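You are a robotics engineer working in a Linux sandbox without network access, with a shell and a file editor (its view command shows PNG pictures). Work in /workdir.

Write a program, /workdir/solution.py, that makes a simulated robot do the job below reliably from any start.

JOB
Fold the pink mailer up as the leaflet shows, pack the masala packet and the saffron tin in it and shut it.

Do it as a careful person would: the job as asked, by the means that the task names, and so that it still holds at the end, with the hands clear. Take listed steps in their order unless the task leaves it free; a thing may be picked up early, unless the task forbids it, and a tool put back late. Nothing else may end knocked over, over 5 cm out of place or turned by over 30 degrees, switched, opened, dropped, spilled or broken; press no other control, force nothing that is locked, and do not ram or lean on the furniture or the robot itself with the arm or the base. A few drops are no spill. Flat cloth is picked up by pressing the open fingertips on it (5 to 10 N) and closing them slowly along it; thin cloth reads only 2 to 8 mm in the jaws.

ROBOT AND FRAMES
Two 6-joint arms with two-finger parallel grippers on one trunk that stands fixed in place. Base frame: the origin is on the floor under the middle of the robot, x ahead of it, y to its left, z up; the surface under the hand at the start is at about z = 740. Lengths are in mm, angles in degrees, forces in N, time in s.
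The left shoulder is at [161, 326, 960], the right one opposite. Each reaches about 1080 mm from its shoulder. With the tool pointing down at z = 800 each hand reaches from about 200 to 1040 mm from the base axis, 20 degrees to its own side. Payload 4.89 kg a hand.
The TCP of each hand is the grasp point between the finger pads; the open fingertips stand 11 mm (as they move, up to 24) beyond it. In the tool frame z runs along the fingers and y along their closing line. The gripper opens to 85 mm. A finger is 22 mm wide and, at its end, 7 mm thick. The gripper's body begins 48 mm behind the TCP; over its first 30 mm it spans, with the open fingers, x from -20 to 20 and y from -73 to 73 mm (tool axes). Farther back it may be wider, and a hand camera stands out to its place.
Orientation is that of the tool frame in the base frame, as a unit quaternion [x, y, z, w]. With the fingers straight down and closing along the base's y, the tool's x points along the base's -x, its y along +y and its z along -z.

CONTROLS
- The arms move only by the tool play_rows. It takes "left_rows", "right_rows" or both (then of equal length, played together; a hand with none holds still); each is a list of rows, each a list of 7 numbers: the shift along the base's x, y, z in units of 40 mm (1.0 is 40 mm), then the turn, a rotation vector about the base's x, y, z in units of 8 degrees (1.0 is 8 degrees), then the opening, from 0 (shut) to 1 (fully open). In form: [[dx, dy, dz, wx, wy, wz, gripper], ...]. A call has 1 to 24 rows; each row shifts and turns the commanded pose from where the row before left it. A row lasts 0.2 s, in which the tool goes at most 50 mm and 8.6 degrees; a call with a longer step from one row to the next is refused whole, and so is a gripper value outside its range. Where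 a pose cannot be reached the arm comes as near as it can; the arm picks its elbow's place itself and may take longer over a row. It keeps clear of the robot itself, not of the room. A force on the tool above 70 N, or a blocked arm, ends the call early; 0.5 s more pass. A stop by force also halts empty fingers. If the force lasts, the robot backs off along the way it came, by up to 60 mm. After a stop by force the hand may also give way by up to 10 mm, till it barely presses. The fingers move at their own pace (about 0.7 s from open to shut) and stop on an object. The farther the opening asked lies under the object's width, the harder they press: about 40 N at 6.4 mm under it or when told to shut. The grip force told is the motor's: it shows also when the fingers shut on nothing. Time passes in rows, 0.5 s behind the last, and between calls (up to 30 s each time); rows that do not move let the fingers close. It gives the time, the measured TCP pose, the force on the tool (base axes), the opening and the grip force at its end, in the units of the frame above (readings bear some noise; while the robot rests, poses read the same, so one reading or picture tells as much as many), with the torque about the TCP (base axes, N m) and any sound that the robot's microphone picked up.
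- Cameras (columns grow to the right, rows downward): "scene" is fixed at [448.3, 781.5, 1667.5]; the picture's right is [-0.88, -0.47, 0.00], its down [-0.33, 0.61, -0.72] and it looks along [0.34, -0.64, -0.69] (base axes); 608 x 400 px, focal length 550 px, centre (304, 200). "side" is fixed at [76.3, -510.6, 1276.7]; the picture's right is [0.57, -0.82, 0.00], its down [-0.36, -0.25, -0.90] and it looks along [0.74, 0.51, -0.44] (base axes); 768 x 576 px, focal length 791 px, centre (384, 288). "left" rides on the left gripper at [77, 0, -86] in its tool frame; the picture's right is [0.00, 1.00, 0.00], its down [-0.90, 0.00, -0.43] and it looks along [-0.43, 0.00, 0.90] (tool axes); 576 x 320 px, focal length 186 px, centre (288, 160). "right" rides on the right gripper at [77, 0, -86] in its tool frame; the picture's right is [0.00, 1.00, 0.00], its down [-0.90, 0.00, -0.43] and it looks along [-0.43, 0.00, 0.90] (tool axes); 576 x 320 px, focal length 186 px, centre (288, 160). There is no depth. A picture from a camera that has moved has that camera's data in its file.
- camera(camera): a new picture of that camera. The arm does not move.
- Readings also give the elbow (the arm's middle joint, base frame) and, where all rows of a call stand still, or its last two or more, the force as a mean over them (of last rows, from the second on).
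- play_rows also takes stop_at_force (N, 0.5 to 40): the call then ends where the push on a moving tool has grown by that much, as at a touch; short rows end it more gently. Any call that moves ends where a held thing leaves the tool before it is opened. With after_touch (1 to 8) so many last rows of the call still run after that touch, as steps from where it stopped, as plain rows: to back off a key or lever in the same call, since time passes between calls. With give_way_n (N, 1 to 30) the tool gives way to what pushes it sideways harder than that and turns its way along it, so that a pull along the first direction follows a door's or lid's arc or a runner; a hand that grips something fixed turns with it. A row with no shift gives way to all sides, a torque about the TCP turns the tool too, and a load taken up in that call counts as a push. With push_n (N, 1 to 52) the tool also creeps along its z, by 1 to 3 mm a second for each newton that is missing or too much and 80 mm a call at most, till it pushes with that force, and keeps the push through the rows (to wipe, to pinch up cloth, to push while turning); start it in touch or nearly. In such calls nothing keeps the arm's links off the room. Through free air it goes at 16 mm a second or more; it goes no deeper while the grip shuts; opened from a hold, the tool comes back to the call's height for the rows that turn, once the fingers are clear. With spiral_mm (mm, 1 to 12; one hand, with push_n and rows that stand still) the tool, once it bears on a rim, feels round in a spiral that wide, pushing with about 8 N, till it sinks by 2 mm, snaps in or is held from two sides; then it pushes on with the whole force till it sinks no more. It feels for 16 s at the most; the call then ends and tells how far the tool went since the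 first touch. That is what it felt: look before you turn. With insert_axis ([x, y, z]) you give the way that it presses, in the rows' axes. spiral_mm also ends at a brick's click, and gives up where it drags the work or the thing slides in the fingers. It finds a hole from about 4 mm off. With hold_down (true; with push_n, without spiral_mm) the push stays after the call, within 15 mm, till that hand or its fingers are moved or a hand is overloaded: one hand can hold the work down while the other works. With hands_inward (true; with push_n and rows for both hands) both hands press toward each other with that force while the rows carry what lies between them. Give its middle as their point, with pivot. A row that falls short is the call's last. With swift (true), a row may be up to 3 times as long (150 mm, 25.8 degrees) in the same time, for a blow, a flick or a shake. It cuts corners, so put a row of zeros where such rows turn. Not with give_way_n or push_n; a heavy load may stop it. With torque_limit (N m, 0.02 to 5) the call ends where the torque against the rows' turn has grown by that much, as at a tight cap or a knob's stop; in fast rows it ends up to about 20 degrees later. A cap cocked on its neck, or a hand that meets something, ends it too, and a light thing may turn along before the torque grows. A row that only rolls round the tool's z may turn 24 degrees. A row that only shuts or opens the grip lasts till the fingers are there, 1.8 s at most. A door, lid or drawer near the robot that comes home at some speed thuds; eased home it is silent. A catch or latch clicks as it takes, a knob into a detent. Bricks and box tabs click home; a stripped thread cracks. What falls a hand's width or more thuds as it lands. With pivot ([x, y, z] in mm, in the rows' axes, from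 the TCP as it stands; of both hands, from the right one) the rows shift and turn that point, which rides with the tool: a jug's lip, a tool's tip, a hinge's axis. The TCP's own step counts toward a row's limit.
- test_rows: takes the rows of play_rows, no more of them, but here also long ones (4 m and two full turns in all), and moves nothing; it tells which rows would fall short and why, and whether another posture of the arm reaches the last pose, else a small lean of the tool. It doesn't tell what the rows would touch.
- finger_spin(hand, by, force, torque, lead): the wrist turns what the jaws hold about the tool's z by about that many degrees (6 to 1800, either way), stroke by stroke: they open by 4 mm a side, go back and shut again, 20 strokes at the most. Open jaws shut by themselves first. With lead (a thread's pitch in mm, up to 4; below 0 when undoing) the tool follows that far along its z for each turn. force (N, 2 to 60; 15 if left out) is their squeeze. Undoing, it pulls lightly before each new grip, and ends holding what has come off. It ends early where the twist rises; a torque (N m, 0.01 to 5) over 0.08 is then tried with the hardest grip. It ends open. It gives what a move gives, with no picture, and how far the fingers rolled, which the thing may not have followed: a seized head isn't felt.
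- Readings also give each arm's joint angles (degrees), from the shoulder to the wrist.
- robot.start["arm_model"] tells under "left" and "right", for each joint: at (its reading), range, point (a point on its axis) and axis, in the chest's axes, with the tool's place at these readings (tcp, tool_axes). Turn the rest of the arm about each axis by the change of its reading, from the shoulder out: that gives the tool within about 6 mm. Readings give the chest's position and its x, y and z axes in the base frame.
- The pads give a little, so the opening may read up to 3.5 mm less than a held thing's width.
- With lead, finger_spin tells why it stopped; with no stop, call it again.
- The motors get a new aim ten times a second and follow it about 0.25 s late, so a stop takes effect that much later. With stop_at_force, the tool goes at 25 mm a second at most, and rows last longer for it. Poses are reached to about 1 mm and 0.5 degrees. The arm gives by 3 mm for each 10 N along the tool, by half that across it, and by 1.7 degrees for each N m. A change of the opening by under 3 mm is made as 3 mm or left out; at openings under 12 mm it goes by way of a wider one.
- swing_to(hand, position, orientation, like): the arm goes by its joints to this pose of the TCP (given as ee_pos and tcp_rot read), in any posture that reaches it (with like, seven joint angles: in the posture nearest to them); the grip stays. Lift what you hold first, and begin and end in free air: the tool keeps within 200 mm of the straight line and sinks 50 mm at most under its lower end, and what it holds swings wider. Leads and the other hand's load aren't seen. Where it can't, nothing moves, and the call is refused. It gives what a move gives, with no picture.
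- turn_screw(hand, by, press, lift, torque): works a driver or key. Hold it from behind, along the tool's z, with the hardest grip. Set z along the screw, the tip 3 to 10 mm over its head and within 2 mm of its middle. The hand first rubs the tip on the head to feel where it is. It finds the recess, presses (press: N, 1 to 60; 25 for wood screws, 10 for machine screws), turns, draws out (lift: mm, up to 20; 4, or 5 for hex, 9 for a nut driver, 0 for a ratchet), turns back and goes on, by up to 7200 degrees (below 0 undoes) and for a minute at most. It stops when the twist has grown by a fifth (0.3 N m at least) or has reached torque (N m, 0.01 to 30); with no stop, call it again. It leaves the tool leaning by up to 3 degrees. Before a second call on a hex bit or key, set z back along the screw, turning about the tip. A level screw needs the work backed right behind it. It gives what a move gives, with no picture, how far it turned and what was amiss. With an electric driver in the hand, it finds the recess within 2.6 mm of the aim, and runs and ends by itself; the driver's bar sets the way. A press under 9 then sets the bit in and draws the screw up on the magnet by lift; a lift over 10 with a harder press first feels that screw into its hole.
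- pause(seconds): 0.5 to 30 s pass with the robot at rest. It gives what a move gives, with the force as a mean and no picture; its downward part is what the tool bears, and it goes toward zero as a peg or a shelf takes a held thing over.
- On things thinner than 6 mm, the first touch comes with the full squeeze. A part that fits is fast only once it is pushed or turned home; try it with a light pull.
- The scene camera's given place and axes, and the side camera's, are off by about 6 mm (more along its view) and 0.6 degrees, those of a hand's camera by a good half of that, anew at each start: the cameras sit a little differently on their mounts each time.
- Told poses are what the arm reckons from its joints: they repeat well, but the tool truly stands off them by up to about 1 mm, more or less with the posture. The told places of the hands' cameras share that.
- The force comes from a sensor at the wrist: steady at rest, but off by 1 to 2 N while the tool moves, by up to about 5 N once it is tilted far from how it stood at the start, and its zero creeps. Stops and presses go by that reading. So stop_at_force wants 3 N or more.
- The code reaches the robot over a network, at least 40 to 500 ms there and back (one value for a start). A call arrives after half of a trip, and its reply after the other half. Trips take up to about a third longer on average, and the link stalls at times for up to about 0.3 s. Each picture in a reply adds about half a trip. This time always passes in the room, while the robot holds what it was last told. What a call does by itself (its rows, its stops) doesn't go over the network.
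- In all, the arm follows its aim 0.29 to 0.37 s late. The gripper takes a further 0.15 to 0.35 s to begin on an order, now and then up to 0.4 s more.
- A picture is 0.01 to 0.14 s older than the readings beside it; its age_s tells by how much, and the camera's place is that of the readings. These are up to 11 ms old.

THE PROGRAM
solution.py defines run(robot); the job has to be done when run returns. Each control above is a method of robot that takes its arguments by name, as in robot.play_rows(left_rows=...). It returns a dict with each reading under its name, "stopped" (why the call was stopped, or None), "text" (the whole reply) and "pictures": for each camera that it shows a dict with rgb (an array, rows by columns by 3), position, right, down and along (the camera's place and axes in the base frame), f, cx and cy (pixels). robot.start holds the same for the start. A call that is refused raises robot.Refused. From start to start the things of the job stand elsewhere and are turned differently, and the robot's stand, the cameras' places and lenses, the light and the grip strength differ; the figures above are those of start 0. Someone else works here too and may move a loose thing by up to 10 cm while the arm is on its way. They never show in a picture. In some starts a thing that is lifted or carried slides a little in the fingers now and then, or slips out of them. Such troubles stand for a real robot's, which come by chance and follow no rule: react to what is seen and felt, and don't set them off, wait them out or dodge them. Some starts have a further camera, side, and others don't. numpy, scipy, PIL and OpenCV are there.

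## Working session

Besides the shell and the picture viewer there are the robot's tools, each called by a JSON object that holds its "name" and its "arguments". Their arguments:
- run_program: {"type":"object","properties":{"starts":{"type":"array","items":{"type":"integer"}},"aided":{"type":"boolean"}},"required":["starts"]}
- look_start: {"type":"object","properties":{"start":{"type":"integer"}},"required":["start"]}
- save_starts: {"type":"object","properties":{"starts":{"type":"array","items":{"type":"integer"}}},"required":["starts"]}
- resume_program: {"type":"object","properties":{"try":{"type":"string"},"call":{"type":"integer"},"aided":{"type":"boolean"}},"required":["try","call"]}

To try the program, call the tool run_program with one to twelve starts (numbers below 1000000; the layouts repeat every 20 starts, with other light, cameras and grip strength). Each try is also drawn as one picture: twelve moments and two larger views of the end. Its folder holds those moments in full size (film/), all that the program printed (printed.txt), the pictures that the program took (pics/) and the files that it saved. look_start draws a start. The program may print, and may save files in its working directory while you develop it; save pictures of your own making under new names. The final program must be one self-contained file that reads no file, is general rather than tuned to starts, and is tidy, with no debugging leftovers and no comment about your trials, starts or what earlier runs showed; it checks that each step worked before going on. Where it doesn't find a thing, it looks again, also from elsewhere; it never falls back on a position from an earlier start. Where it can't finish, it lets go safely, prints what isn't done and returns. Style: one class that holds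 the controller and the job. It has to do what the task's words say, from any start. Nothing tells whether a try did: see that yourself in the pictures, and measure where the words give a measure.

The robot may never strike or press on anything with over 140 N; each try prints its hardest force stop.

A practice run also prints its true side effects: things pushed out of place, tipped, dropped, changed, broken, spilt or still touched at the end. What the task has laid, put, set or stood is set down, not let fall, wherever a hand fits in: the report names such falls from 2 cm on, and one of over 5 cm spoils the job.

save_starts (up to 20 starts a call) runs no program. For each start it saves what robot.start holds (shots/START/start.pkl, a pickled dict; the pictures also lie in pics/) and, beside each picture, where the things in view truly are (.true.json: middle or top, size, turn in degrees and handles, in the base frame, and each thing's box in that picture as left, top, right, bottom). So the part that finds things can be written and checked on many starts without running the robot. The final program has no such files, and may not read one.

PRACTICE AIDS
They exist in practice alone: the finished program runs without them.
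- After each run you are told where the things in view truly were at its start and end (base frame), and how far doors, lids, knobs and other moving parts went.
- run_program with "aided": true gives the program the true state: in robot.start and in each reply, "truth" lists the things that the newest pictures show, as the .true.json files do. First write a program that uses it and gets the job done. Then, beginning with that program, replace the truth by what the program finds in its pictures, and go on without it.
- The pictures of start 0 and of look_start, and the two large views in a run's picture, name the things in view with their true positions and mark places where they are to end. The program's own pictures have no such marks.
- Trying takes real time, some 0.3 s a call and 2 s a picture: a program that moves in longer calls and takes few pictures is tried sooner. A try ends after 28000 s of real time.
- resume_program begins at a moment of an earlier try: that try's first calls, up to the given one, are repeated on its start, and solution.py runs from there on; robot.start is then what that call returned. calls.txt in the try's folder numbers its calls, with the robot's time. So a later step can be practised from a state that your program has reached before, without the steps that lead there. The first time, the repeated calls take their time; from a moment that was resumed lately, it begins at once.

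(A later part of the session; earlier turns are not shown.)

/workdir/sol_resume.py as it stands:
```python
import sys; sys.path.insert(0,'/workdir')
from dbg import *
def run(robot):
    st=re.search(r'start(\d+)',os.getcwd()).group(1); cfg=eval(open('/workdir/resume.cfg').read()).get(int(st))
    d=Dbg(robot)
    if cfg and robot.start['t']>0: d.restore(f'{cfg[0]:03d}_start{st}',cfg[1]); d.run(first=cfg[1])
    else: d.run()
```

{"name": "run_program", "arguments": {"starts": [29,30,32,33,34,35,36,37], "aided": false}}

```text
start 29: the program ran to its end; ended at 628 s after 425 calls; force stops 0; side effects: none; picture: runs/034_start29/film.png
truly, at the start (base frame, mm): pink mailer middle [730.0, -14.0, 741.0], turned -113.0 degrees; masala packet middle [890.0, 203.0, 749.0], turned 120.0 degrees; pink mailer inside top [734.0, -16.0, 743.0], turned -113.0 degrees; saffron tin middle [682.0, -319.0, 749.0], turned 155.0 degrees; pink mailer right inner wall middle [654.0, -191.0, 741.0], turned to 0.0 degrees (shut 90.0, open 0.0); pink mailer right wall top middle [668.0, -158.0, 741.0], turned to 0.0 degrees (shut 90.0, open 0.0); pink mailer right outer wall middle [682.0, -125.0, 741.0], turned to -0.0 degrees (shut 90.0, open 0.0); pink mailer right front ear middle [609.0, -80.0, 741.0], turned to -0.0 degrees (shut 90.0, open 0.0); pink mailer right back ear middle [765.0, -148.0, 741.0], turned to 0.0 degrees (shut 90.0, open 0.0); pink mailer right lid wing middle [848.0, -175.0, 741.0], turned to 0.0 degrees (shut 90.0, open 0.0); pink mailer front wall middle [651.0, 20.0, 741.0], turned to 0.0 degrees (shut 90.0, open 0.0); pink mailer back wall middle [810.0, -48.0, 741.0], turned to -0.0 degrees (shut 90.0, open 0.0)
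truly, at the end (base frame, mm): pink mailer right wall top middle [637.0, -88.0, 806.0], turned to 91.3 degrees (shut 90.0, open 0.0); pink mailer left wall top middle [642.0, 82.0, 807.0], turned to 89.5 degrees (shut 90.0, open 0.0); pink mailer right lid wing middle [639.0, -80.0, 780.0], turned to 89.1 degrees (shut 90.0, open 0.0); pink mailer right outer wall middle [637.0, -91.0, 774.0], turned to 89.6 degrees (shut 90.0, open 0.0); pink mailer right inner wall middle [637.0, -84.0, 774.0], turned to 88.0 degrees (shut 90.0, open 0.0); pink mailer left lid wing middle [643.0, 75.0, 780.0], turned to 89.1 degrees (shut 90.0, open 0.0); pink mailer left outer wall middle [642.0, 86.0, 774.0], turned to 89.6 degrees (shut 90.0, open 0.0); pink mailer left inner wall middle [642.0, 79.0, 775.0], turned to 89.9 degrees (shut 90.0, open 0.0); pink mailer front wall middle [585.0, -1.0, 774.0], turned to 89.3 degrees (shut 90.0, open 0.0); pink mailer lid middle [640.0, -3.0, 804.0], turned to 91.5 degrees (shut 90.0, open 0.0)
truly, parts that move: pink mailer right inner wall turns from 90 (shut) to 0 (open) degrees: 0 at the start, 0 to 99.4 on the way, 88 at the end; pink mailer right wall top turns from 90 (shut) to 0 (open) degrees: 0 at the start, -0.6 to 98.8 on the way, 91.3 at the end; pink mailer right outer wall turns from 90 (shut) to 0 (open) degrees: -0 at the start, -0.2 to 95 on the way, 89.6 at the end; pink mailer right front ear turns from 90 (shut) to 0 (open) degrees: -0 at the start, -0.1 to 155.6 on the way, 89.5 at the end; pink mailer right back ear turns from 90 (shut) to 0 (open) degrees: 0 at the start, -0.5 to 152.4 on the way, 89.5 at the end; pink mailer right lid wing turns from 90 (shut) to 0 (open) degrees: 0 at the start, 0 to 97.1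 on the way, 89.1 at the end; pink mailer front wall turns from 90 (shut) to 0 (open) degrees: 0 at the start, 0 to 134.2 on the way, 89.3 at the end; pink mailer back wall turns from 90 (shut) to 0 (open) degrees: -0 at the start, -0 to 134.5 on the way, 91.2 at the end
The mailer is folded, packed and shut.

start 30: the program ran to its end; ended at 571 s after 429 calls; force stops 1, the hardest at 70 N; side effects: none; picture: runs/034_start30/film.png
truly, at the start (base frame, mm): pink mailer middle [744.0, -82.0, 741.0], turned -112.0 degrees; masala packet middle [812.0, 245.0, 749.0], turned 65.0 degrees; pink mailer inside top [748.0, -84.0, 743.0], turned -112.0 degrees; saffron tin middle [727.0, -380.0, 749.0], turned -177.0 degrees; pink mailer right inner wall middle [672.0, -260.0, 741.0], turned to 0.0 degrees (shut 90.0, open 0.0); pink mailer right front ear middle [624.0, -151.0, 741.0], turned to -0.0 degrees (shut 90.0, open 0.0); pink mailer right wall top middle [685.0, -227.0, 741.0], turned to 0.0 degrees (shut 90.0, open 0.0); pink mailer right outer wall middle [699.0, -194.0, 741.0], turned to -0.0 degrees (shut 90.0, open 0.0); pink mailer left front ear middle [707.0, 51.0, 741.0], turned to -0.0 degrees (shut 90.0, open 0.0); pink mailer front wall middle [665.0, -50.0, 741.0], turned to 0.0 degrees (shut 90.0, open 0.0)
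truly, at the end (base frame, mm): pink mailer middle [716.0, -3.0, 741.0], turned -90.0 degrees; masala packet middle [723.0, 13.0, 752.0], turned 5.0 degrees; saffron tin middle [737.0, -47.0, 752.0], turned 176.0 degrees; pink mailer right lid wing middle [772.0, -104.0, 859.0], turned to 0.1 degrees (shut 90.0, open 0.0); pink mailer left lid wing middle [772.0, 98.0, 859.0], turned to -0.9 degrees (shut 90.0, open 0.0); pink mailer right wall top middle [716.0, -88.0, 806.0], turned to 91.1 degrees (shut 90.0, open 0.0); pink mailer tuck flap middle [773.0, -3.0, 940.0], turned to 0.7 degrees (shut 90.0, open 0.0); pink mailer left wall top middle [717.0, 82.0, 807.0], turned to 87.3 degrees (shut 90.0, open 0.0); pink mailer right outer wall middle [716.0, -92.0, 774.0], turned to 89.6 degrees (shut 90.0, open 0.0); pink mailer left outer wall middle [717.0, 86.0, 774.0], turned to 89.6 degrees (shut 90.0, open 0.0); pink mailer right inner wall middle [716.0, -84.0, 774.0], turned to 88.2 degrees (shut 90.0, open 0.0); pink mailer left inner wall middle [717.0, 78.0, 775.0], turned to 92.1 degrees (shut 90.0, open 0.0); pink mailer lid middle [772.0, -3.0, 859.0], turned to -0.2 degrees (shut 90.0, open 0.0)
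truly, parts that move: pink mailer right inner wall turns from 90 (shut) to 0 (open) degrees: 0 at the start, 0 to 109.6 on the way, 88.2 at the end; pink mailer right front ear turns from 90 (shut) to 0 (open) degrees: -0 at the start, -1.7 to 155.3 on the way, 89.5 at the end; pink mailer right wall top turns from 90 (shut) to 0 (open) degrees: 0 at the start, -0.5 to 99 on the way, 91.1 at the end; pink mailer right outer wall turns from 90 (shut) to 0 (open) degrees: -0 at the start, -0.1 to 95.2 on the way, 89.6 at the end; pink mailer left front ear turns from 90 (shut) to 0 (open) degrees: -0 at the start, -1.7 to 158 on the way, 89.5 at the end; pink mailer front wall turns from 90 (shut) to 0 (open) degrees: 0 at the start, 0 to 135.5 on the way, 89.4 at the end; pink mailer right back ear turns from 90 (shut) to 0 (open) degrees: 0 at the start, -0.5 to 155.9 on the way, 89.5 at the end; pink mailer left wall top turns from 90 (shut) to 0 (open) degrees: 0 at the start, -0.5 to 87.3 on the way, 87.3 at the end
lay the blank at the table's edge: stopped in row 6 (left hand): the force on the tool passed its limit at 70 N (the readings are from after the stop); the commanded pose is now the measured one
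pack the packet: the mailer has been moved
Stopped at 'pack the packet': the masala packet is not to be seen. Not done: pack the packet, fold the tuck, tuck the lid in, press the lid shut.

start 32: the program ran to its end; ended at 513 s after 395 calls; force stops 0; side effects: none; picture: runs/034_start32/film.png
truly, at the start (base frame, mm): pink mailer middle [743.0, 6.0, 741.0], turned -120.0 degrees; masala packet middle [795.0, 307.0, 749.0], turned 122.0 degrees; pink mailer inside top [746.0, 4.0, 743.0], turned -120.0 degrees; saffron tin middle [808.0, -295.0, 749.0], turned -176.0 degrees; pink mailer right inner wall middle [647.0, -160.0, 741.0], turned to 0.0 degrees (shut 90.0, open 0.0); pink mailer right wall top middle [665.0, -129.0, 741.0], turned to 0.0 degrees (shut 90.0, open 0.0); pink mailer right outer wall middle [683.0, -98.0, 741.0], turned to -0.0 degrees (shut 90.0, open 0.0); pink mailer right back ear middle [762.0, -130.0, 741.0], turned to 0.0 degrees (shut 90.0, open 0.0); pink mailer left front ear middle [724.0, 143.0, 741.0], turned to -0.0 degrees (shut 90.0, open 0.0); pink mailer right lid wing middle [841.0, -167.0, 741.0], turned to 0.0 degrees (shut 90.0, open 0.0); pink mailer right front ear middle [615.0, -45.0, 741.0], turned to -0.0 degrees (shut 90.0, open 0.0); pink mailer front wall middle [668.0, 49.0, 741.0], turned to 0.0 degrees (shut 90.0, open 0.0); pink mailer left outer wall middle [803.0, 111.0, 741.0], turned to -0.0 degrees (shut 90.0, open 0.0); pink mailer left wall top middle [821.0, 142.0, 741.0], turned to 0.0 degrees (shut 90.0, open 0.0); pink mailer left inner wall middle [839.0, 173.0, 741.0], turned to 0.0 degrees (shut 90.0, open 0.0); pink mailer back wall middle [818.0, -37.0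, 741.0], turned to -0.0 degrees (shut 90.0, open 0.0)
truly, at the end (base frame, mm): pink mailer middle [642.0, 2.0, 741.0], turned -90.0 degrees; pink mailer right wall top middle [641.0, -84.0, 807.0], turned to 89.7 degrees (shut 90.0, open 0.0); pink mailer left wall top middle [642.0, 87.0, 807.0], turned to 90.2 degrees (shut 90.0, open 0.0); pink mailer right lid wing middle [643.0, -76.0, 780.0], turned to 89.1 degrees (shut 90.0, open 0.0); pink mailer right outer wall middle [641.0, -87.0, 774.0], turned to 89.6 degrees (shut 90.0, open 0.0); pink mailer left lid wing middle [643.0, 79.0, 780.0], turned to 89.1 degrees (shut 90.0, open 0.0); pink mailer left outer wall middle [642.0, 90.0, 774.0], turned to 89.6 degrees (shut 90.0, open 0.0); pink mailer right inner wall middle [641.0, -80.0, 775.0], turned to 89.7 degrees (shut 90.0, open 0.0); pink mailer left inner wall middle [642.0, 83.0, 775.0], turned to 89.1 degrees (shut 90.0, open 0.0); pink mailer front wall middle [587.0, 2.0, 774.0], turned to 89.2 degrees (shut 90.0, open 0.0); pink mailer tuck flap middle [590.0, 2.0, 773.0], turned to 88.1 degrees (shut 90.0, open 0.0); pink mailer lid middle [642.0, 2.0, 804.0], turned to 91.5 degrees (shut 90.0, open 0.0)
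truly, parts that move: pink mailer right inner wall turns from 90 (shut) to 0 (open) degrees: 0 at the start, 0 to 102.7 on the way, 89.7 at the end; pink mailer right wall top turns from 90 (shut) to 0 (open) degrees: 0 at the start, -0.5 to 99.1 on the way, 89.7 at the end; pink mailer right outer wall turns from 90 (shut) to 0 (open) degrees: -0 at the start, -0 to 96.1 on the way, 89.6 at the end; pink mailer right back ear turns from 90 (shut) to 0 (open) degrees: 0 at the start, -0.5 to 155.9 on the way, 89.5 at the end; pink mailer left front ear turns from 90 (shut) to 0 (open) degrees: -0 at the start, -1 to 158.9 on the way, 89.5 at the end; pink mailer right lid wing turns from 90 (shut) to 0 (open) degrees: 0 at the start, 0 to 95.6 on the way, 89.1 at the end; pink mailer right front ear turns from 90 (shut) to 0 (open) degrees: -0 at the start, -1 to 156.5 on the way, 89.5 at the end; pink mailer front wall turns from 90 (shut) to 0 (open) degrees: 0 at the start, 0 to 134.8 on the way, 89.2 at the end
The mailer is folded, packed and shut.

start 33: the program ran to its end; ended at 548 s after 379 calls; force stops 0; side effects: none; picture: runs/034_start33/film.png
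truly, at the start (base frame, mm): pink mailer middle [744.0, -123.0, 741.0], turned -66.0 degrees; masala packet middle [672.0, 368.0, 749.0], turned 178.0 degrees; pink mailer inside top [748.0, -122.0, 743.0], turned -66.0 degrees; saffron tin middle [707.0, -341.0, 749.0], turned 14.0 degrees; pink mailer left inner wall middle [665.0, 52.0, 741.0], turned to 0.0 degrees (shut 90.0, open 0.0); pink mailer left wall top middle [679.0, 20.0, 741.0], turned to 0.0 degrees (shut 90.0, open 0.0); pink mailer right front ear middle [711.0, -257.0, 741.0], turned to -0.0 degrees (shut 90.0, open 0.0); pink mailer left front ear middle [622.0, -59.0, 741.0], turned to -0.0 degrees (shut 90.0, open 0.0); pink mailer left outer wall middle [694.0, -13.0, 741.0], turned to -0.0 degrees (shut 90.0, open 0.0); pink mailer right wall top middle [808.0, -266.0, 741.0], turned to 0.0 degrees (shut 90.0, open 0.0); pink mailer right inner wall middle [823.0, -298.0, 741.0], turned to 0.0 degrees (shut 90.0, open 0.0); pink mailer front wall middle [665.0, -159.0, 741.0], turned to 0.0 degrees (shut 90.0, open 0.0); pink mailer right outer wall middle [794.0, -234.0, 741.0], turned to -0.0 degrees (shut 90.0, open 0.0); pink mailer left back ear middle [777.0, 11.0, 741.0], turned to 0.0 degrees (shut 90.0, open 0.0); pink mailer left lid wing middle [859.0, 39.0, 741.0], turned to 0.0 degrees (shut 90.0, open 0.0); pink mailer right back ear middle [866.0, -187.0, 741.0], turned to 0.0 degrees (shut 90.0, open 0.0)
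truly, at the end (base frame, mm): pink mailer middle [643.0, -1.0, 741.0], turned -91.0 degrees; pink mailer right wall top middle [641.0, -86.0, 807.0], turned to 90.1 degrees (shut 90.0, open 0.0); pink mailer left wall top middle [645.0, 84.0, 807.0], turned to 90.3 degrees (shut 90.0, open 0.0); pink mailer right lid wing middle [642.0, -78.0, 780.0], turned to 89.1 degrees (shut 90.0, open 0.0); pink mailer right outer wall middle [641.0, -89.0, 774.0], turned to 89.6 degrees (shut 90.0, open 0.0); pink mailer right inner wall middle [641.0, -82.0, 775.0], turned to 89.3 degrees (shut 90.0, open 0.0); pink mailer left lid wing middle [646.0, 76.0, 780.0], turned to 89.1 degrees (shut 90.0, open 0.0); pink mailer left outer wall middle [645.0, 88.0, 774.0], turned to 89.6 degrees (shut 90.0, open 0.0); pink mailer left inner wall middle [645.0, 81.0, 775.0], turned to 89.0 degrees (shut 90.0, open 0.0); pink mailer front wall middle [588.0, 0.0, 774.0], turned to 89.3 degrees (shut 90.0, open 0.0); pink mailer lid middle [643.0, -1.0, 804.0], turned to 91.5 degrees (shut 90.0, open 0.0); pink mailer tuck flap middle [592.0, 0.0, 773.0], turned to 88.1 degrees (shut 90.0, open 0.0)
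truly, parts that move: pink mailer left inner wall turns from 90 (shut) to 0 (open) degrees: 0 at the start, -0.9 to 107.8 on the way, 89 at the end; pink mailer left wall top turns from 90 (shut) to 0 (open) degrees: 0 at the start, -0.7 to 95.4 on the way, 90.3 at the end; pink mailer right front ear turns from 90 (shut) to 0 (open) degrees: -0 at the start, -0.9 to 152.5 on the way, 89.5 at the end; pink mailer left front ear turns from 90 (shut) to 0 (open) degrees: -0 at the start, -0.9 to 154.5 on the way, 89.5 at the end; pink mailer left outer wall turns from 90 (shut) to 0 (open) degrees: -0 at the start, -0.2 to 94.6 on the way, 89.6 at the end; pink mailer right wall top turns from 90 (shut) to 0 (open) degrees: 0 at the start, -0.4 to 99 on the way, 90.1 at the end; pink mailer right inner wall turns from 90 (shut) to 0 (open) degrees: 0 at the start, 0 to 107.7 on the way, 89.3 at the end; pink mailer front wall turns from 90 (shut) to 0 (open) degrees: 0 at the start, 0 to 134.8 on the way, 89.3 at the end
The mailer is folded, packed and shut.

start 34: the program ran to its end; ended at 714 s after 441 calls; force stops 0; side effects: none; picture: runs/034_start34/film.png
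truly, at the start (base frame, mm): pink mailer middle [817.0, -49.0, 741.0], turned 131.0 degrees; masala packet middle [792.0, 262.0, 749.0], turned -102.0 degrees; pink mailer inside top [814.0, -52.0, 743.0], turned 131.0 degrees; saffron tin middle [868.0, -378.0, 749.0], turned 48.0 degrees; pink mailer left lid wing middle [753.0, -238.0, 741.0], turned to 0.0 degrees (shut 90.0, open 0.0); pink mailer tuck flap middle [626.0, -214.0, 741.0], turned to -0.0 degrees (shut 90.0, open 0.0); pink mailer lid middle [687.0, -161.0, 741.0], turned to -0.0 degrees (shut 90.0, open 0.0); pink mailer left back ear middle [824.0, -187.0, 741.0], turned to 0.0 degrees (shut 90.0, open 0.0); pink mailer back wall middle [751.0, -106.0, 741.0], turned to -0.0 degrees (shut 90.0, open 0.0); pink mailer right lid wing middle [621.0, -85.0, 741.0], turned to 0.0 degrees (shut 90.0, open 0.0); pink mailer right inner wall middle [692.0, 96.0, 741.0], turned to 0.0 degrees (shut 90.0, open 0.0); pink mailer right wall top middle [715.0, 69.0, 741.0], turned to 0.0 degrees (shut 90.0, open 0.0); pink mailer left outer wall middle [896.0, -141.0, 741.0], turned to -0.0 degrees (shut 90.0, open 0.0); pink mailer left wall top middle [920.0, -168.0, 741.0], turned to 0.0 degrees (shut 90.0, open 0.0); pink mailer left inner wall middle [943.0, -195.0, 741.0], turned to 0.0 degrees (shut 90.0, open 0.0); pink mailer right back ear middle [682.0, -23.0, 741.0], turned to 0.0 degrees (shut 90.0, open 0.0)
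truly, at the end (base frame, mm): pink mailer right wall top middle [695.0, -88.0, 807.0], turned to 90.1 degrees (shut 90.0, open 0.0); pink mailer left wall top middle [695.0, 82.0, 807.0], turned to 89.2 degrees (shut 90.0, open 0.0); pink mailer right lid wing middle [696.0, -80.0, 780.0], turned to 89.1 degrees (shut 90.0, open 0.0); pink mailer right outer wall middle [695.0, -92.0, 774.0], turned to 89.6 degrees (shut 90.0, open 0.0); pink mailer right inner wall middle [695.0, -84.0, 775.0], turned to 89.3 degrees (shut 90.0, open 0.0); pink mailer left lid wing middle [696.0, 74.0, 780.0], turned to 89.1 degrees (shut 90.0, open 0.0); pink mailer left outer wall middle [695.0, 86.0, 774.0], turned to 89.6 degrees (shut 90.0, open 0.0); pink mailer left inner wall middle [695.0, 78.0, 775.0], turned to 90.2 degrees (shut 90.0, open 0.0); pink mailer front wall middle [640.0, -3.0, 774.0], turned to 89.3 degrees (shut 90.0, open 0.0); pink mailer lid middle [695.0, -3.0, 804.0], turned to 91.5 degrees (shut 90.0, open 0.0)
truly, parts that move: pink mailer left lid wing turns from 90 (shut) to 0 (open) degrees: 0 at the start, -1.1 to 94.3 on the way, 89.1 at the end; pink mailer tuck flap turns from 90 (shut) to 0 (open) degrees: -0 at the start, -0 to 114.7 on the way, 88.1 at the end; pink mailer lid turns from 90 (shut) to 0 (open) degrees: -0 at the start, -1.4 to 91.5 on the way, 91.5 at the end; pink mailer left back ear turns from 90 (shut) to 0 (open) degrees: 0 at the start, -0.4 to 154.6 on the way, 89.5 at the end; pink mailer back wall turns from 90 (shut) to 0 (open) degrees: -0 at the start, -0 to 134.4 on the way, 91 at the end; pink mailer right lid wing turns from 90 (shut) to 0 (open) degrees: 0 at the start, 0 to 97.7 on the way, 89.1 at the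 end; pink mailer right inner wall turns from 90 (shut) to 0 (open) degrees: 0 at the start, 0 to 100.7 on the way, 89.3 at the end; pink mailer right wall top turns from 90 (shut) to 0 (open) degrees: 0 at the start, -0.4 to 99 on the way, 90.1 at the end
The mailer is folded, packed and shut.

start 35: the program ran to its end; ended at 591 s after 406 calls; force stops 0; side effects: none; picture: runs/034_start35/film.png
truly, at the start (base frame, mm): pink mailer middle [765.0, 0.0, 741.0], turned -62.0 degrees; masala packet middle [925.0, 355.0, 749.0], turned 72.0 degrees; pink mailer inside top [768.0, 2.0, 743.0], turned -62.0 degrees; saffron tin middle [729.0, -289.0, 749.0], turned 132.0 degrees; pink mailer right front ear middle [740.0, -136.0, 741.0], turned to -0.0 degrees (shut 90.0, open 0.0); pink mailer front wall middle [689.0, -40.0, 741.0], turned to 0.0 degrees (shut 90.0, open 0.0); pink mailer left front ear middle [639.0, 57.0, 741.0], turned to -0.0 degrees (shut 90.0, open 0.0); pink mailer right outer wall middle [821.0, -107.0, 741.0], turned to -0.0 degrees (shut 90.0, open 0.0); pink mailer right wall top middle [838.0, -139.0, 741.0], turned to 0.0 degrees (shut 90.0, open 0.0); pink mailer right inner wall middle [854.0, -170.0, 741.0], turned to 0.0 degrees (shut 90.0, open 0.0); pink mailer left outer wall middle [709.0, 107.0, 741.0], turned to -0.0 degrees (shut 90.0, open 0.0)
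truly, at the end (base frame, mm): pink mailer left wall top middle [699.0, 85.0, 807.0], turned to 89.6 degrees (shut 90.0, open 0.0); pink mailer right wall top middle [701.0, -86.0, 806.0], turned to 90.4 degrees (shut 90.0, open 0.0); pink mailer left outer wall middle [699.0, 88.0, 774.0], turned to 89.6 degrees (shut 90.0, open 0.0); pink mailer right outer wall middle [701.0, -89.0, 774.0], turned to 89.6 degrees (shut 90.0, open 0.0); pink mailer right inner wall middle [701.0, -82.0, 775.0], turned to 89.0 degrees (shut 90.0, open 0.0); pink mailer left inner wall middle [699.0, 81.0, 775.0], turned to 89.7 degrees (shut 90.0, open 0.0); pink mailer front wall middle [645.0, -1.0, 774.0], turned to 89.3 degrees (shut 90.0, open 0.0); pink mailer lid middle [700.0, -1.0, 804.0], turned to 91.5 degrees (shut 90.0, open 0.0)
truly, parts that move: pink mailer right front ear turns from 90 (shut) to 0 (open) degrees: -0 at the start, -0 to 156.4 on the way, 89.5 at the end; pink mailer front wall turns from 90 (shut) to 0 (open) degrees: 0 at the start, 0 to 134.1 on the way, 89.3 at the end; pink mailer left front ear turns from 90 (shut) to 0 (open) degrees: -0 at the start, -0 to 158 on the way, 89.5 at the end; pink mailer right outer wall turns from 90 (shut) to 0 (open) degrees: -0 at the start, -0.3 to 95.4 on the way, 89.6 at the end; pink mailer right wall top turns from 90 (shut) to 0 (open) degrees: 0 at the start, -0.5 to 99 on the way, 90.4 at the end; pink mailer right inner wall turns from 90 (shut) to 0 (open) degrees: 0 at the start, 0 to 108.2 on the way, 89 at the end; pink mailer left outer wall turns from 90 (shut) to 0 (open) degrees: -0 at the start, -0.1 to 95.4 on the way, 89.6 at the end; pink mailer left back ear turns from 90 (shut) to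 0 (open) degrees: 0 at the start, -0.5 to 152.2 on the way, 89.5 at the end
The mailer is folded, packed and shut.

start 36: the program ran to its end; ended at 545 s after 412 calls; force stops 0; side effects: none; picture: runs/034_start36/film.png
truly, at the start (base frame, mm): pink mailer middle [735.0, 29.0, 741.0], turned -69.0 degrees; masala packet middle [851.0, 347.0, 749.0], turned -101.0 degrees; pink mailer inside top [739.0, 30.0, 743.0], turned -69.0 degrees; saffron tin middle [782.0, -314.0, 749.0], turned 38.0 degrees; pink mailer left inner wall middle [667.0, 209.0, 741.0], turned to 0.0 degrees (shut 90.0, open 0.0); pink mailer left wall top middle [679.0, 176.0, 741.0], turned to 0.0 degrees (shut 90.0, open 0.0); pink mailer left outer wall middle [692.0, 142.0, 741.0], turned to -0.0 degrees (shut 90.0, open 0.0); pink mailer left back ear middle [776.0, 161.0, 741.0], turned to 0.0 degrees (shut 90.0, open 0.0); pink mailer left front ear middle [617.0, 101.0, 741.0], turned to -0.0 degrees (shut 90.0, open 0.0); pink mailer left lid wing middle [859.0, 184.0, 741.0], turned to 0.0 degrees (shut 90.0, open 0.0); pink mailer back wall middle [816.0, 60.0, 741.0], turned to -0.0 degrees (shut 90.0, open 0.0); pink mailer front wall middle [654.0, -1.0, 741.0], turned to 0.0 degrees (shut 90.0, open 0.0); pink mailer lid middle [895.0, 90.0, 741.0], turned to -0.0 degrees (shut 90.0, open 0.0); pink mailer right front ear middle [694.0, -103.0, 741.0], turned to -0.0 degrees (shut 90.0, open 0.0); pink mailer right inner wall middle [803.0, -151.0, 741.0], turned to 0.0 degrees (shut 90.0, open 0.0); pink mailer right wall top middle [790.0, -118.0, 741.0], turned to 0.0 degrees (shut 90.0, open 0.0)
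truly, at the end (base frame, mm): pink mailer left wall top middle [694.0, 80.0, 807.0], turned to 86.9 degrees (shut 90.0, open 0.0); pink mailer right wall top middle [705.0, -90.0, 807.0], turned to 89.0 degrees (shut 90.0, open 0.0); pink mailer left outer wall middle [694.0, 83.0, 774.0], turned to 89.6 degrees (shut 90.0, open 0.0); pink mailer left lid wing middle [696.0, 72.0, 780.0], turned to 89.1 degrees (shut 90.0, open 0.0); pink mailer right lid wing middle [706.0, -82.0, 780.0], turned to 89.1 degrees (shut 90.0, open 0.0); pink mailer left inner wall middle [694.0, 76.0, 775.0], turned to 92.5 degrees (shut 90.0, open 0.0); pink mailer right outer wall middle [705.0, -93.0, 774.0], turned to 89.6 degrees (shut 90.0, open 0.0); pink mailer right inner wall middle [705.0, -86.0, 775.0], turned to 90.4 degrees (shut 90.0, open 0.0); pink mailer front wall middle [645.0, -8.0, 774.0], turned to 89.3 degrees (shut 90.0, open 0.0); pink mailer tuck flap middle [648.0, -8.0, 773.0], turned to 88.1 degrees (shut 90.0, open 0.0); pink mailer lid middle [700.0, -5.0, 804.0], turned to 91.5 degrees (shut 90.0, open 0.0)
truly, parts that move: pink mailer left inner wall turns from 90 (shut) to 0 (open) degrees: 0 at the start, 0 to 115.9 on the way, 92.5 at the end; pink mailer left wall top turns from 90 (shut) to 0 (open) degrees: 0 at the start, -0.5 to 87.2 on the way, 86.9 at the end; pink mailer left outer wall turns from 90 (shut) to 0 (open) degrees: -0 at the start, -0.2 to 96.6 on the way, 89.6 at the end; pink mailer left back ear turns from 90 (shut) to 0 (open) degrees: 0 at the start, -0.3 to 155.3 on the way, 89.5 at the end; pink mailer left front ear turns from 90 (shut) to 0 (open) degrees: -0 at the start, -1.4 to 156.1 on the way, 89.5 at the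 end; pink mailer left lid wing turns from 90 (shut) to 0 (open) degrees: 0 at the start, -0.4 to 95.1 on the way, 89.1 at the end; pink mailer back wall turns from 90 (shut) to 0 (open) degrees: -0 at the start, -0.3 to 134.4 on the way, 91 at the end; pink mailer front wall turns from 90 (shut) to 0 (open) degrees: 0 at the start, 0 to 135.4 on the way, 89.3 at the end
The mailer is folded, packed and shut.

start 37: the program ran to its end; ended at 600 s after 393 calls; force stops 0; side effects: none; picture: runs/034_start37/film.png
truly, at the start (base frame, mm): pink mailer middle [746.0, -22.0, 741.0], turned -115.0 degrees; masala packet middle [736.0, 315.0, 749.0], turned -145.0 degrees; pink mailer inside top [750.0, -24.0, 743.0], turned -115.0 degrees; saffron tin middle [823.0, -350.0, 749.0], turned -1.0 degrees; pink mailer right inner wall middle [665.0, -197.0, 741.0], turned to 0.0 degrees (shut 90.0, open 0.0); pink mailer right wall top middle [680.0, -165.0, 741.0], turned to 0.0 degrees (shut 90.0, open 0.0); pink mailer right outer wall middle [695.0, -132.0, 741.0], turned to -0.0 degrees (shut 90.0, open 0.0); pink mailer right back ear middle [778.0, -157.0, 741.0], turned to 0.0 degrees (shut 90.0, open 0.0); pink mailer right lid wing middle [859.0, -186.0, 741.0], turned to 0.0 degrees (shut 90.0, open 0.0); pink mailer left front ear middle [715.0, 112.0, 741.0], turned to -0.0 degrees (shut 90.0, open 0.0); pink mailer right front ear middle [623.0, -85.0, 741.0], turned to -0.0 degrees (shut 90.0, open 0.0); pink mailer front wall middle [668.0, 14.0, 741.0], turned to 0.0 degrees (shut 90.0, open 0.0); pink mailer back wall middle [825.0, -59.0, 741.0], turned to -0.0 degrees (shut 90.0, open 0.0); pink mailer left outer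 wall middle [798.0, 87.0, 741.0], turned to -0.0 degrees (shut 90.0, open 0.0); pink mailer lid middle [902.0, -95.0, 741.0], turned to -0.0 degrees (shut 90.0, open 0.0); pink mailer left wall top middle [813.0, 120.0, 741.0], turned to 0.0 degrees (shut 90.0, open 0.0)
truly, at the end (base frame, mm): pink mailer left wall top middle [699.0, 88.0, 807.0], turned to 89.6 degrees (shut 90.0, open 0.0); pink mailer right wall top middle [699.0, -83.0, 807.0], turned to 90.0 degrees (shut 90.0, open 0.0); pink mailer left lid wing middle [700.0, 80.0, 780.0], turned to 89.1 degrees (shut 90.0, open 0.0); pink mailer left outer wall middle [699.0, 91.0, 774.0], turned to 89.6 degrees (shut 90.0, open 0.0); pink mailer right outer wall middle [699.0, -86.0, 774.0], turned to 89.6 degrees (shut 90.0, open 0.0); pink mailer left inner wall middle [699.0, 84.0, 775.0], turned to 89.8 degrees (shut 90.0, open 0.0); pink mailer right inner wall middle [699.0, -79.0, 775.0], turned to 89.4 degrees (shut 90.0, open 0.0); pink mailer front wall middle [644.0, 2.0, 774.0], turned to 89.3 degrees (shut 90.0, open 0.0); pink mailer lid middle [699.0, 2.0, 804.0], turned to 91.5 degrees (shut 90.0, open 0.0)
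truly, parts that move: pink mailer right inner wall turns from 90 (shut) to 0 (open) degrees: 0 at the start, 0 to 109.1 on the way, 89.4 at the end; pink mailer right wall top turns from 90 (shut) to 0 (open) degrees: 0 at the start, -0.5 to 99.1 on the way, 90 at the end; pink mailer right outer wall turns from 90 (shut) to 0 (open) degrees: -0 at the start, -0.1 to 96 on the way, 89.6 at the end; pink mailer right back ear turns from 90 (shut) to 0 (open) degrees: 0 at the start, -0.7 to 154.1 on the way, 89.5 at the end; pink mailer right lid wing turns from 90 (shut) to 0 (open) degrees: 0 at the start, -0.5 to 95.2 on the way, 88.6 at the end; pink mailer left front ear turns from 90 (shut) to 0 (open) degrees: -0 at the start, -0 to 155 on the way, 89.5 at the end; pink mailer right front ear turns from 90 (shut) to 0 (open) degrees: -0 at the start, -0 to 158.7 on the way, 89.5 at the end; pink mailer front wall turns from 90 (shut) to 0 (open) degrees: 0 at the start, 0 to 134.1 on the way, 89.3 at the end
The mailer is folded, packed and shut.
```

View /workdir/runs/034_start30/film.png

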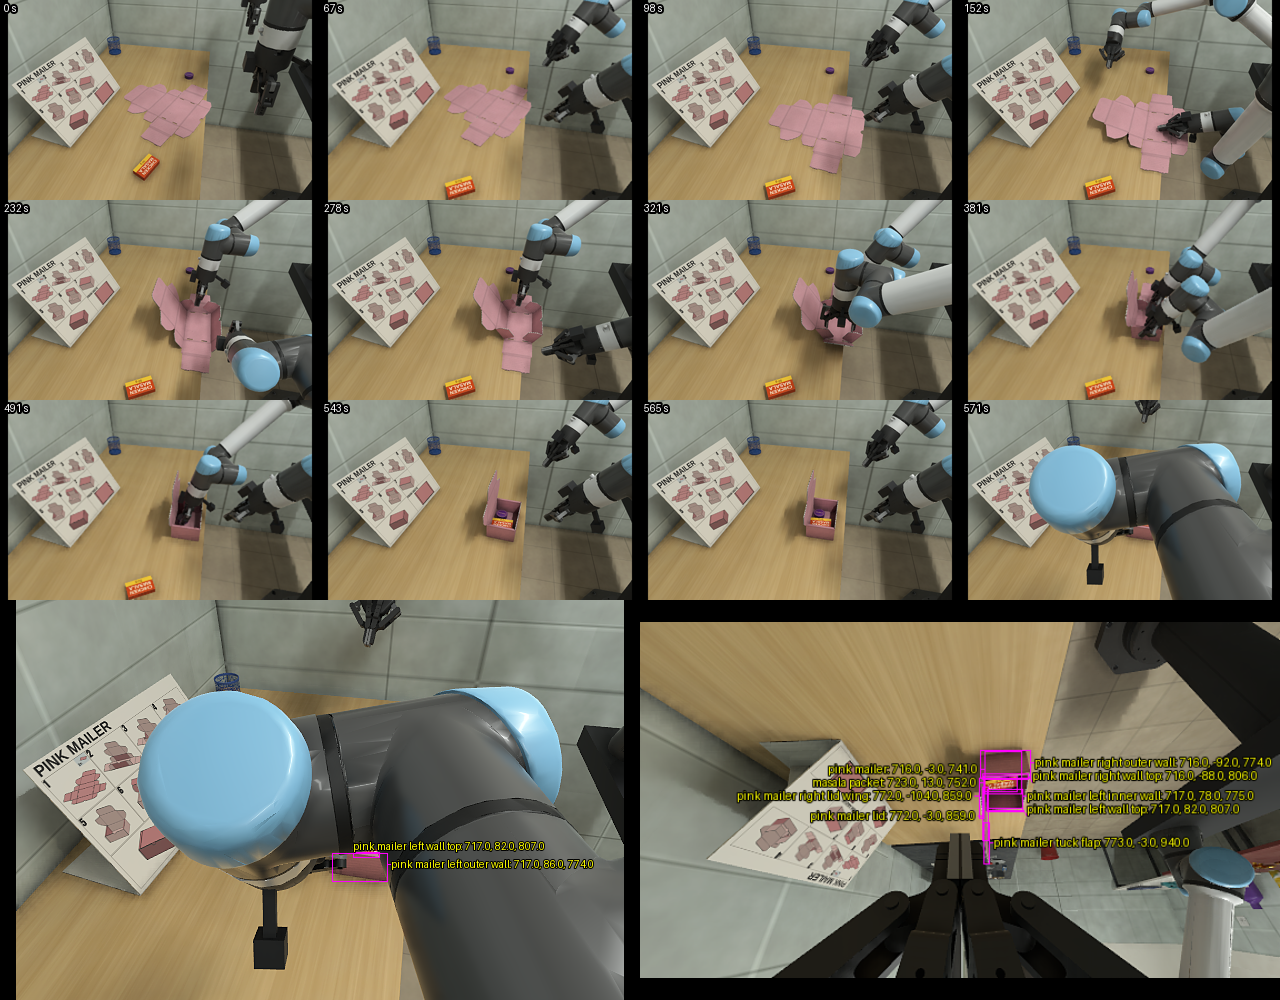

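```bash
cd /workdir && cp job.py job_v034.py && sed -n 1,3p runs/034_start30/calls.txt | cut -c1-300; grep -n -i 'stop' runs/034_start30/calls.txt | cut -c1-250 | head; ls runs/034_start30/pics | wc -l; ls runs/034_start30/pics | tail -40 | tr '\n' ' '; du -sh runs; df -h . | tail -1
```

```text
1 3.8 s play_rows
2 3.9 s camera
3 4.1 s camera
408
428_scene.json 428_scene.png 429_side.json 429_side.png 432_left.json 432_left.png 434_left.json 434_left.png 440_left.json 440_left.png 441_right.json 441_right.png 442_scene.json 442_scene.png 443_side.json 443_side.png 445_scene.json 445_scene.png 446_right.json 446_right.png 447_left.json 447_left.png 448_side.json 448_side.png 450_scene.json 450_scene.png 451_right.json 451_right.png 452_left.json 452_left.png 453_side.json 453_side.png 455_scene.json 455_scene.png 456_right.json 456_right.png 457_left.json 457_left.png 458_side.json 458_side.png 2.3G	runs
/dev/vda        252G  3.9G   78G   5% /
```

```bash
cd /workdir && cp sol_resume.py solution.py
```

```text
(no output)
```

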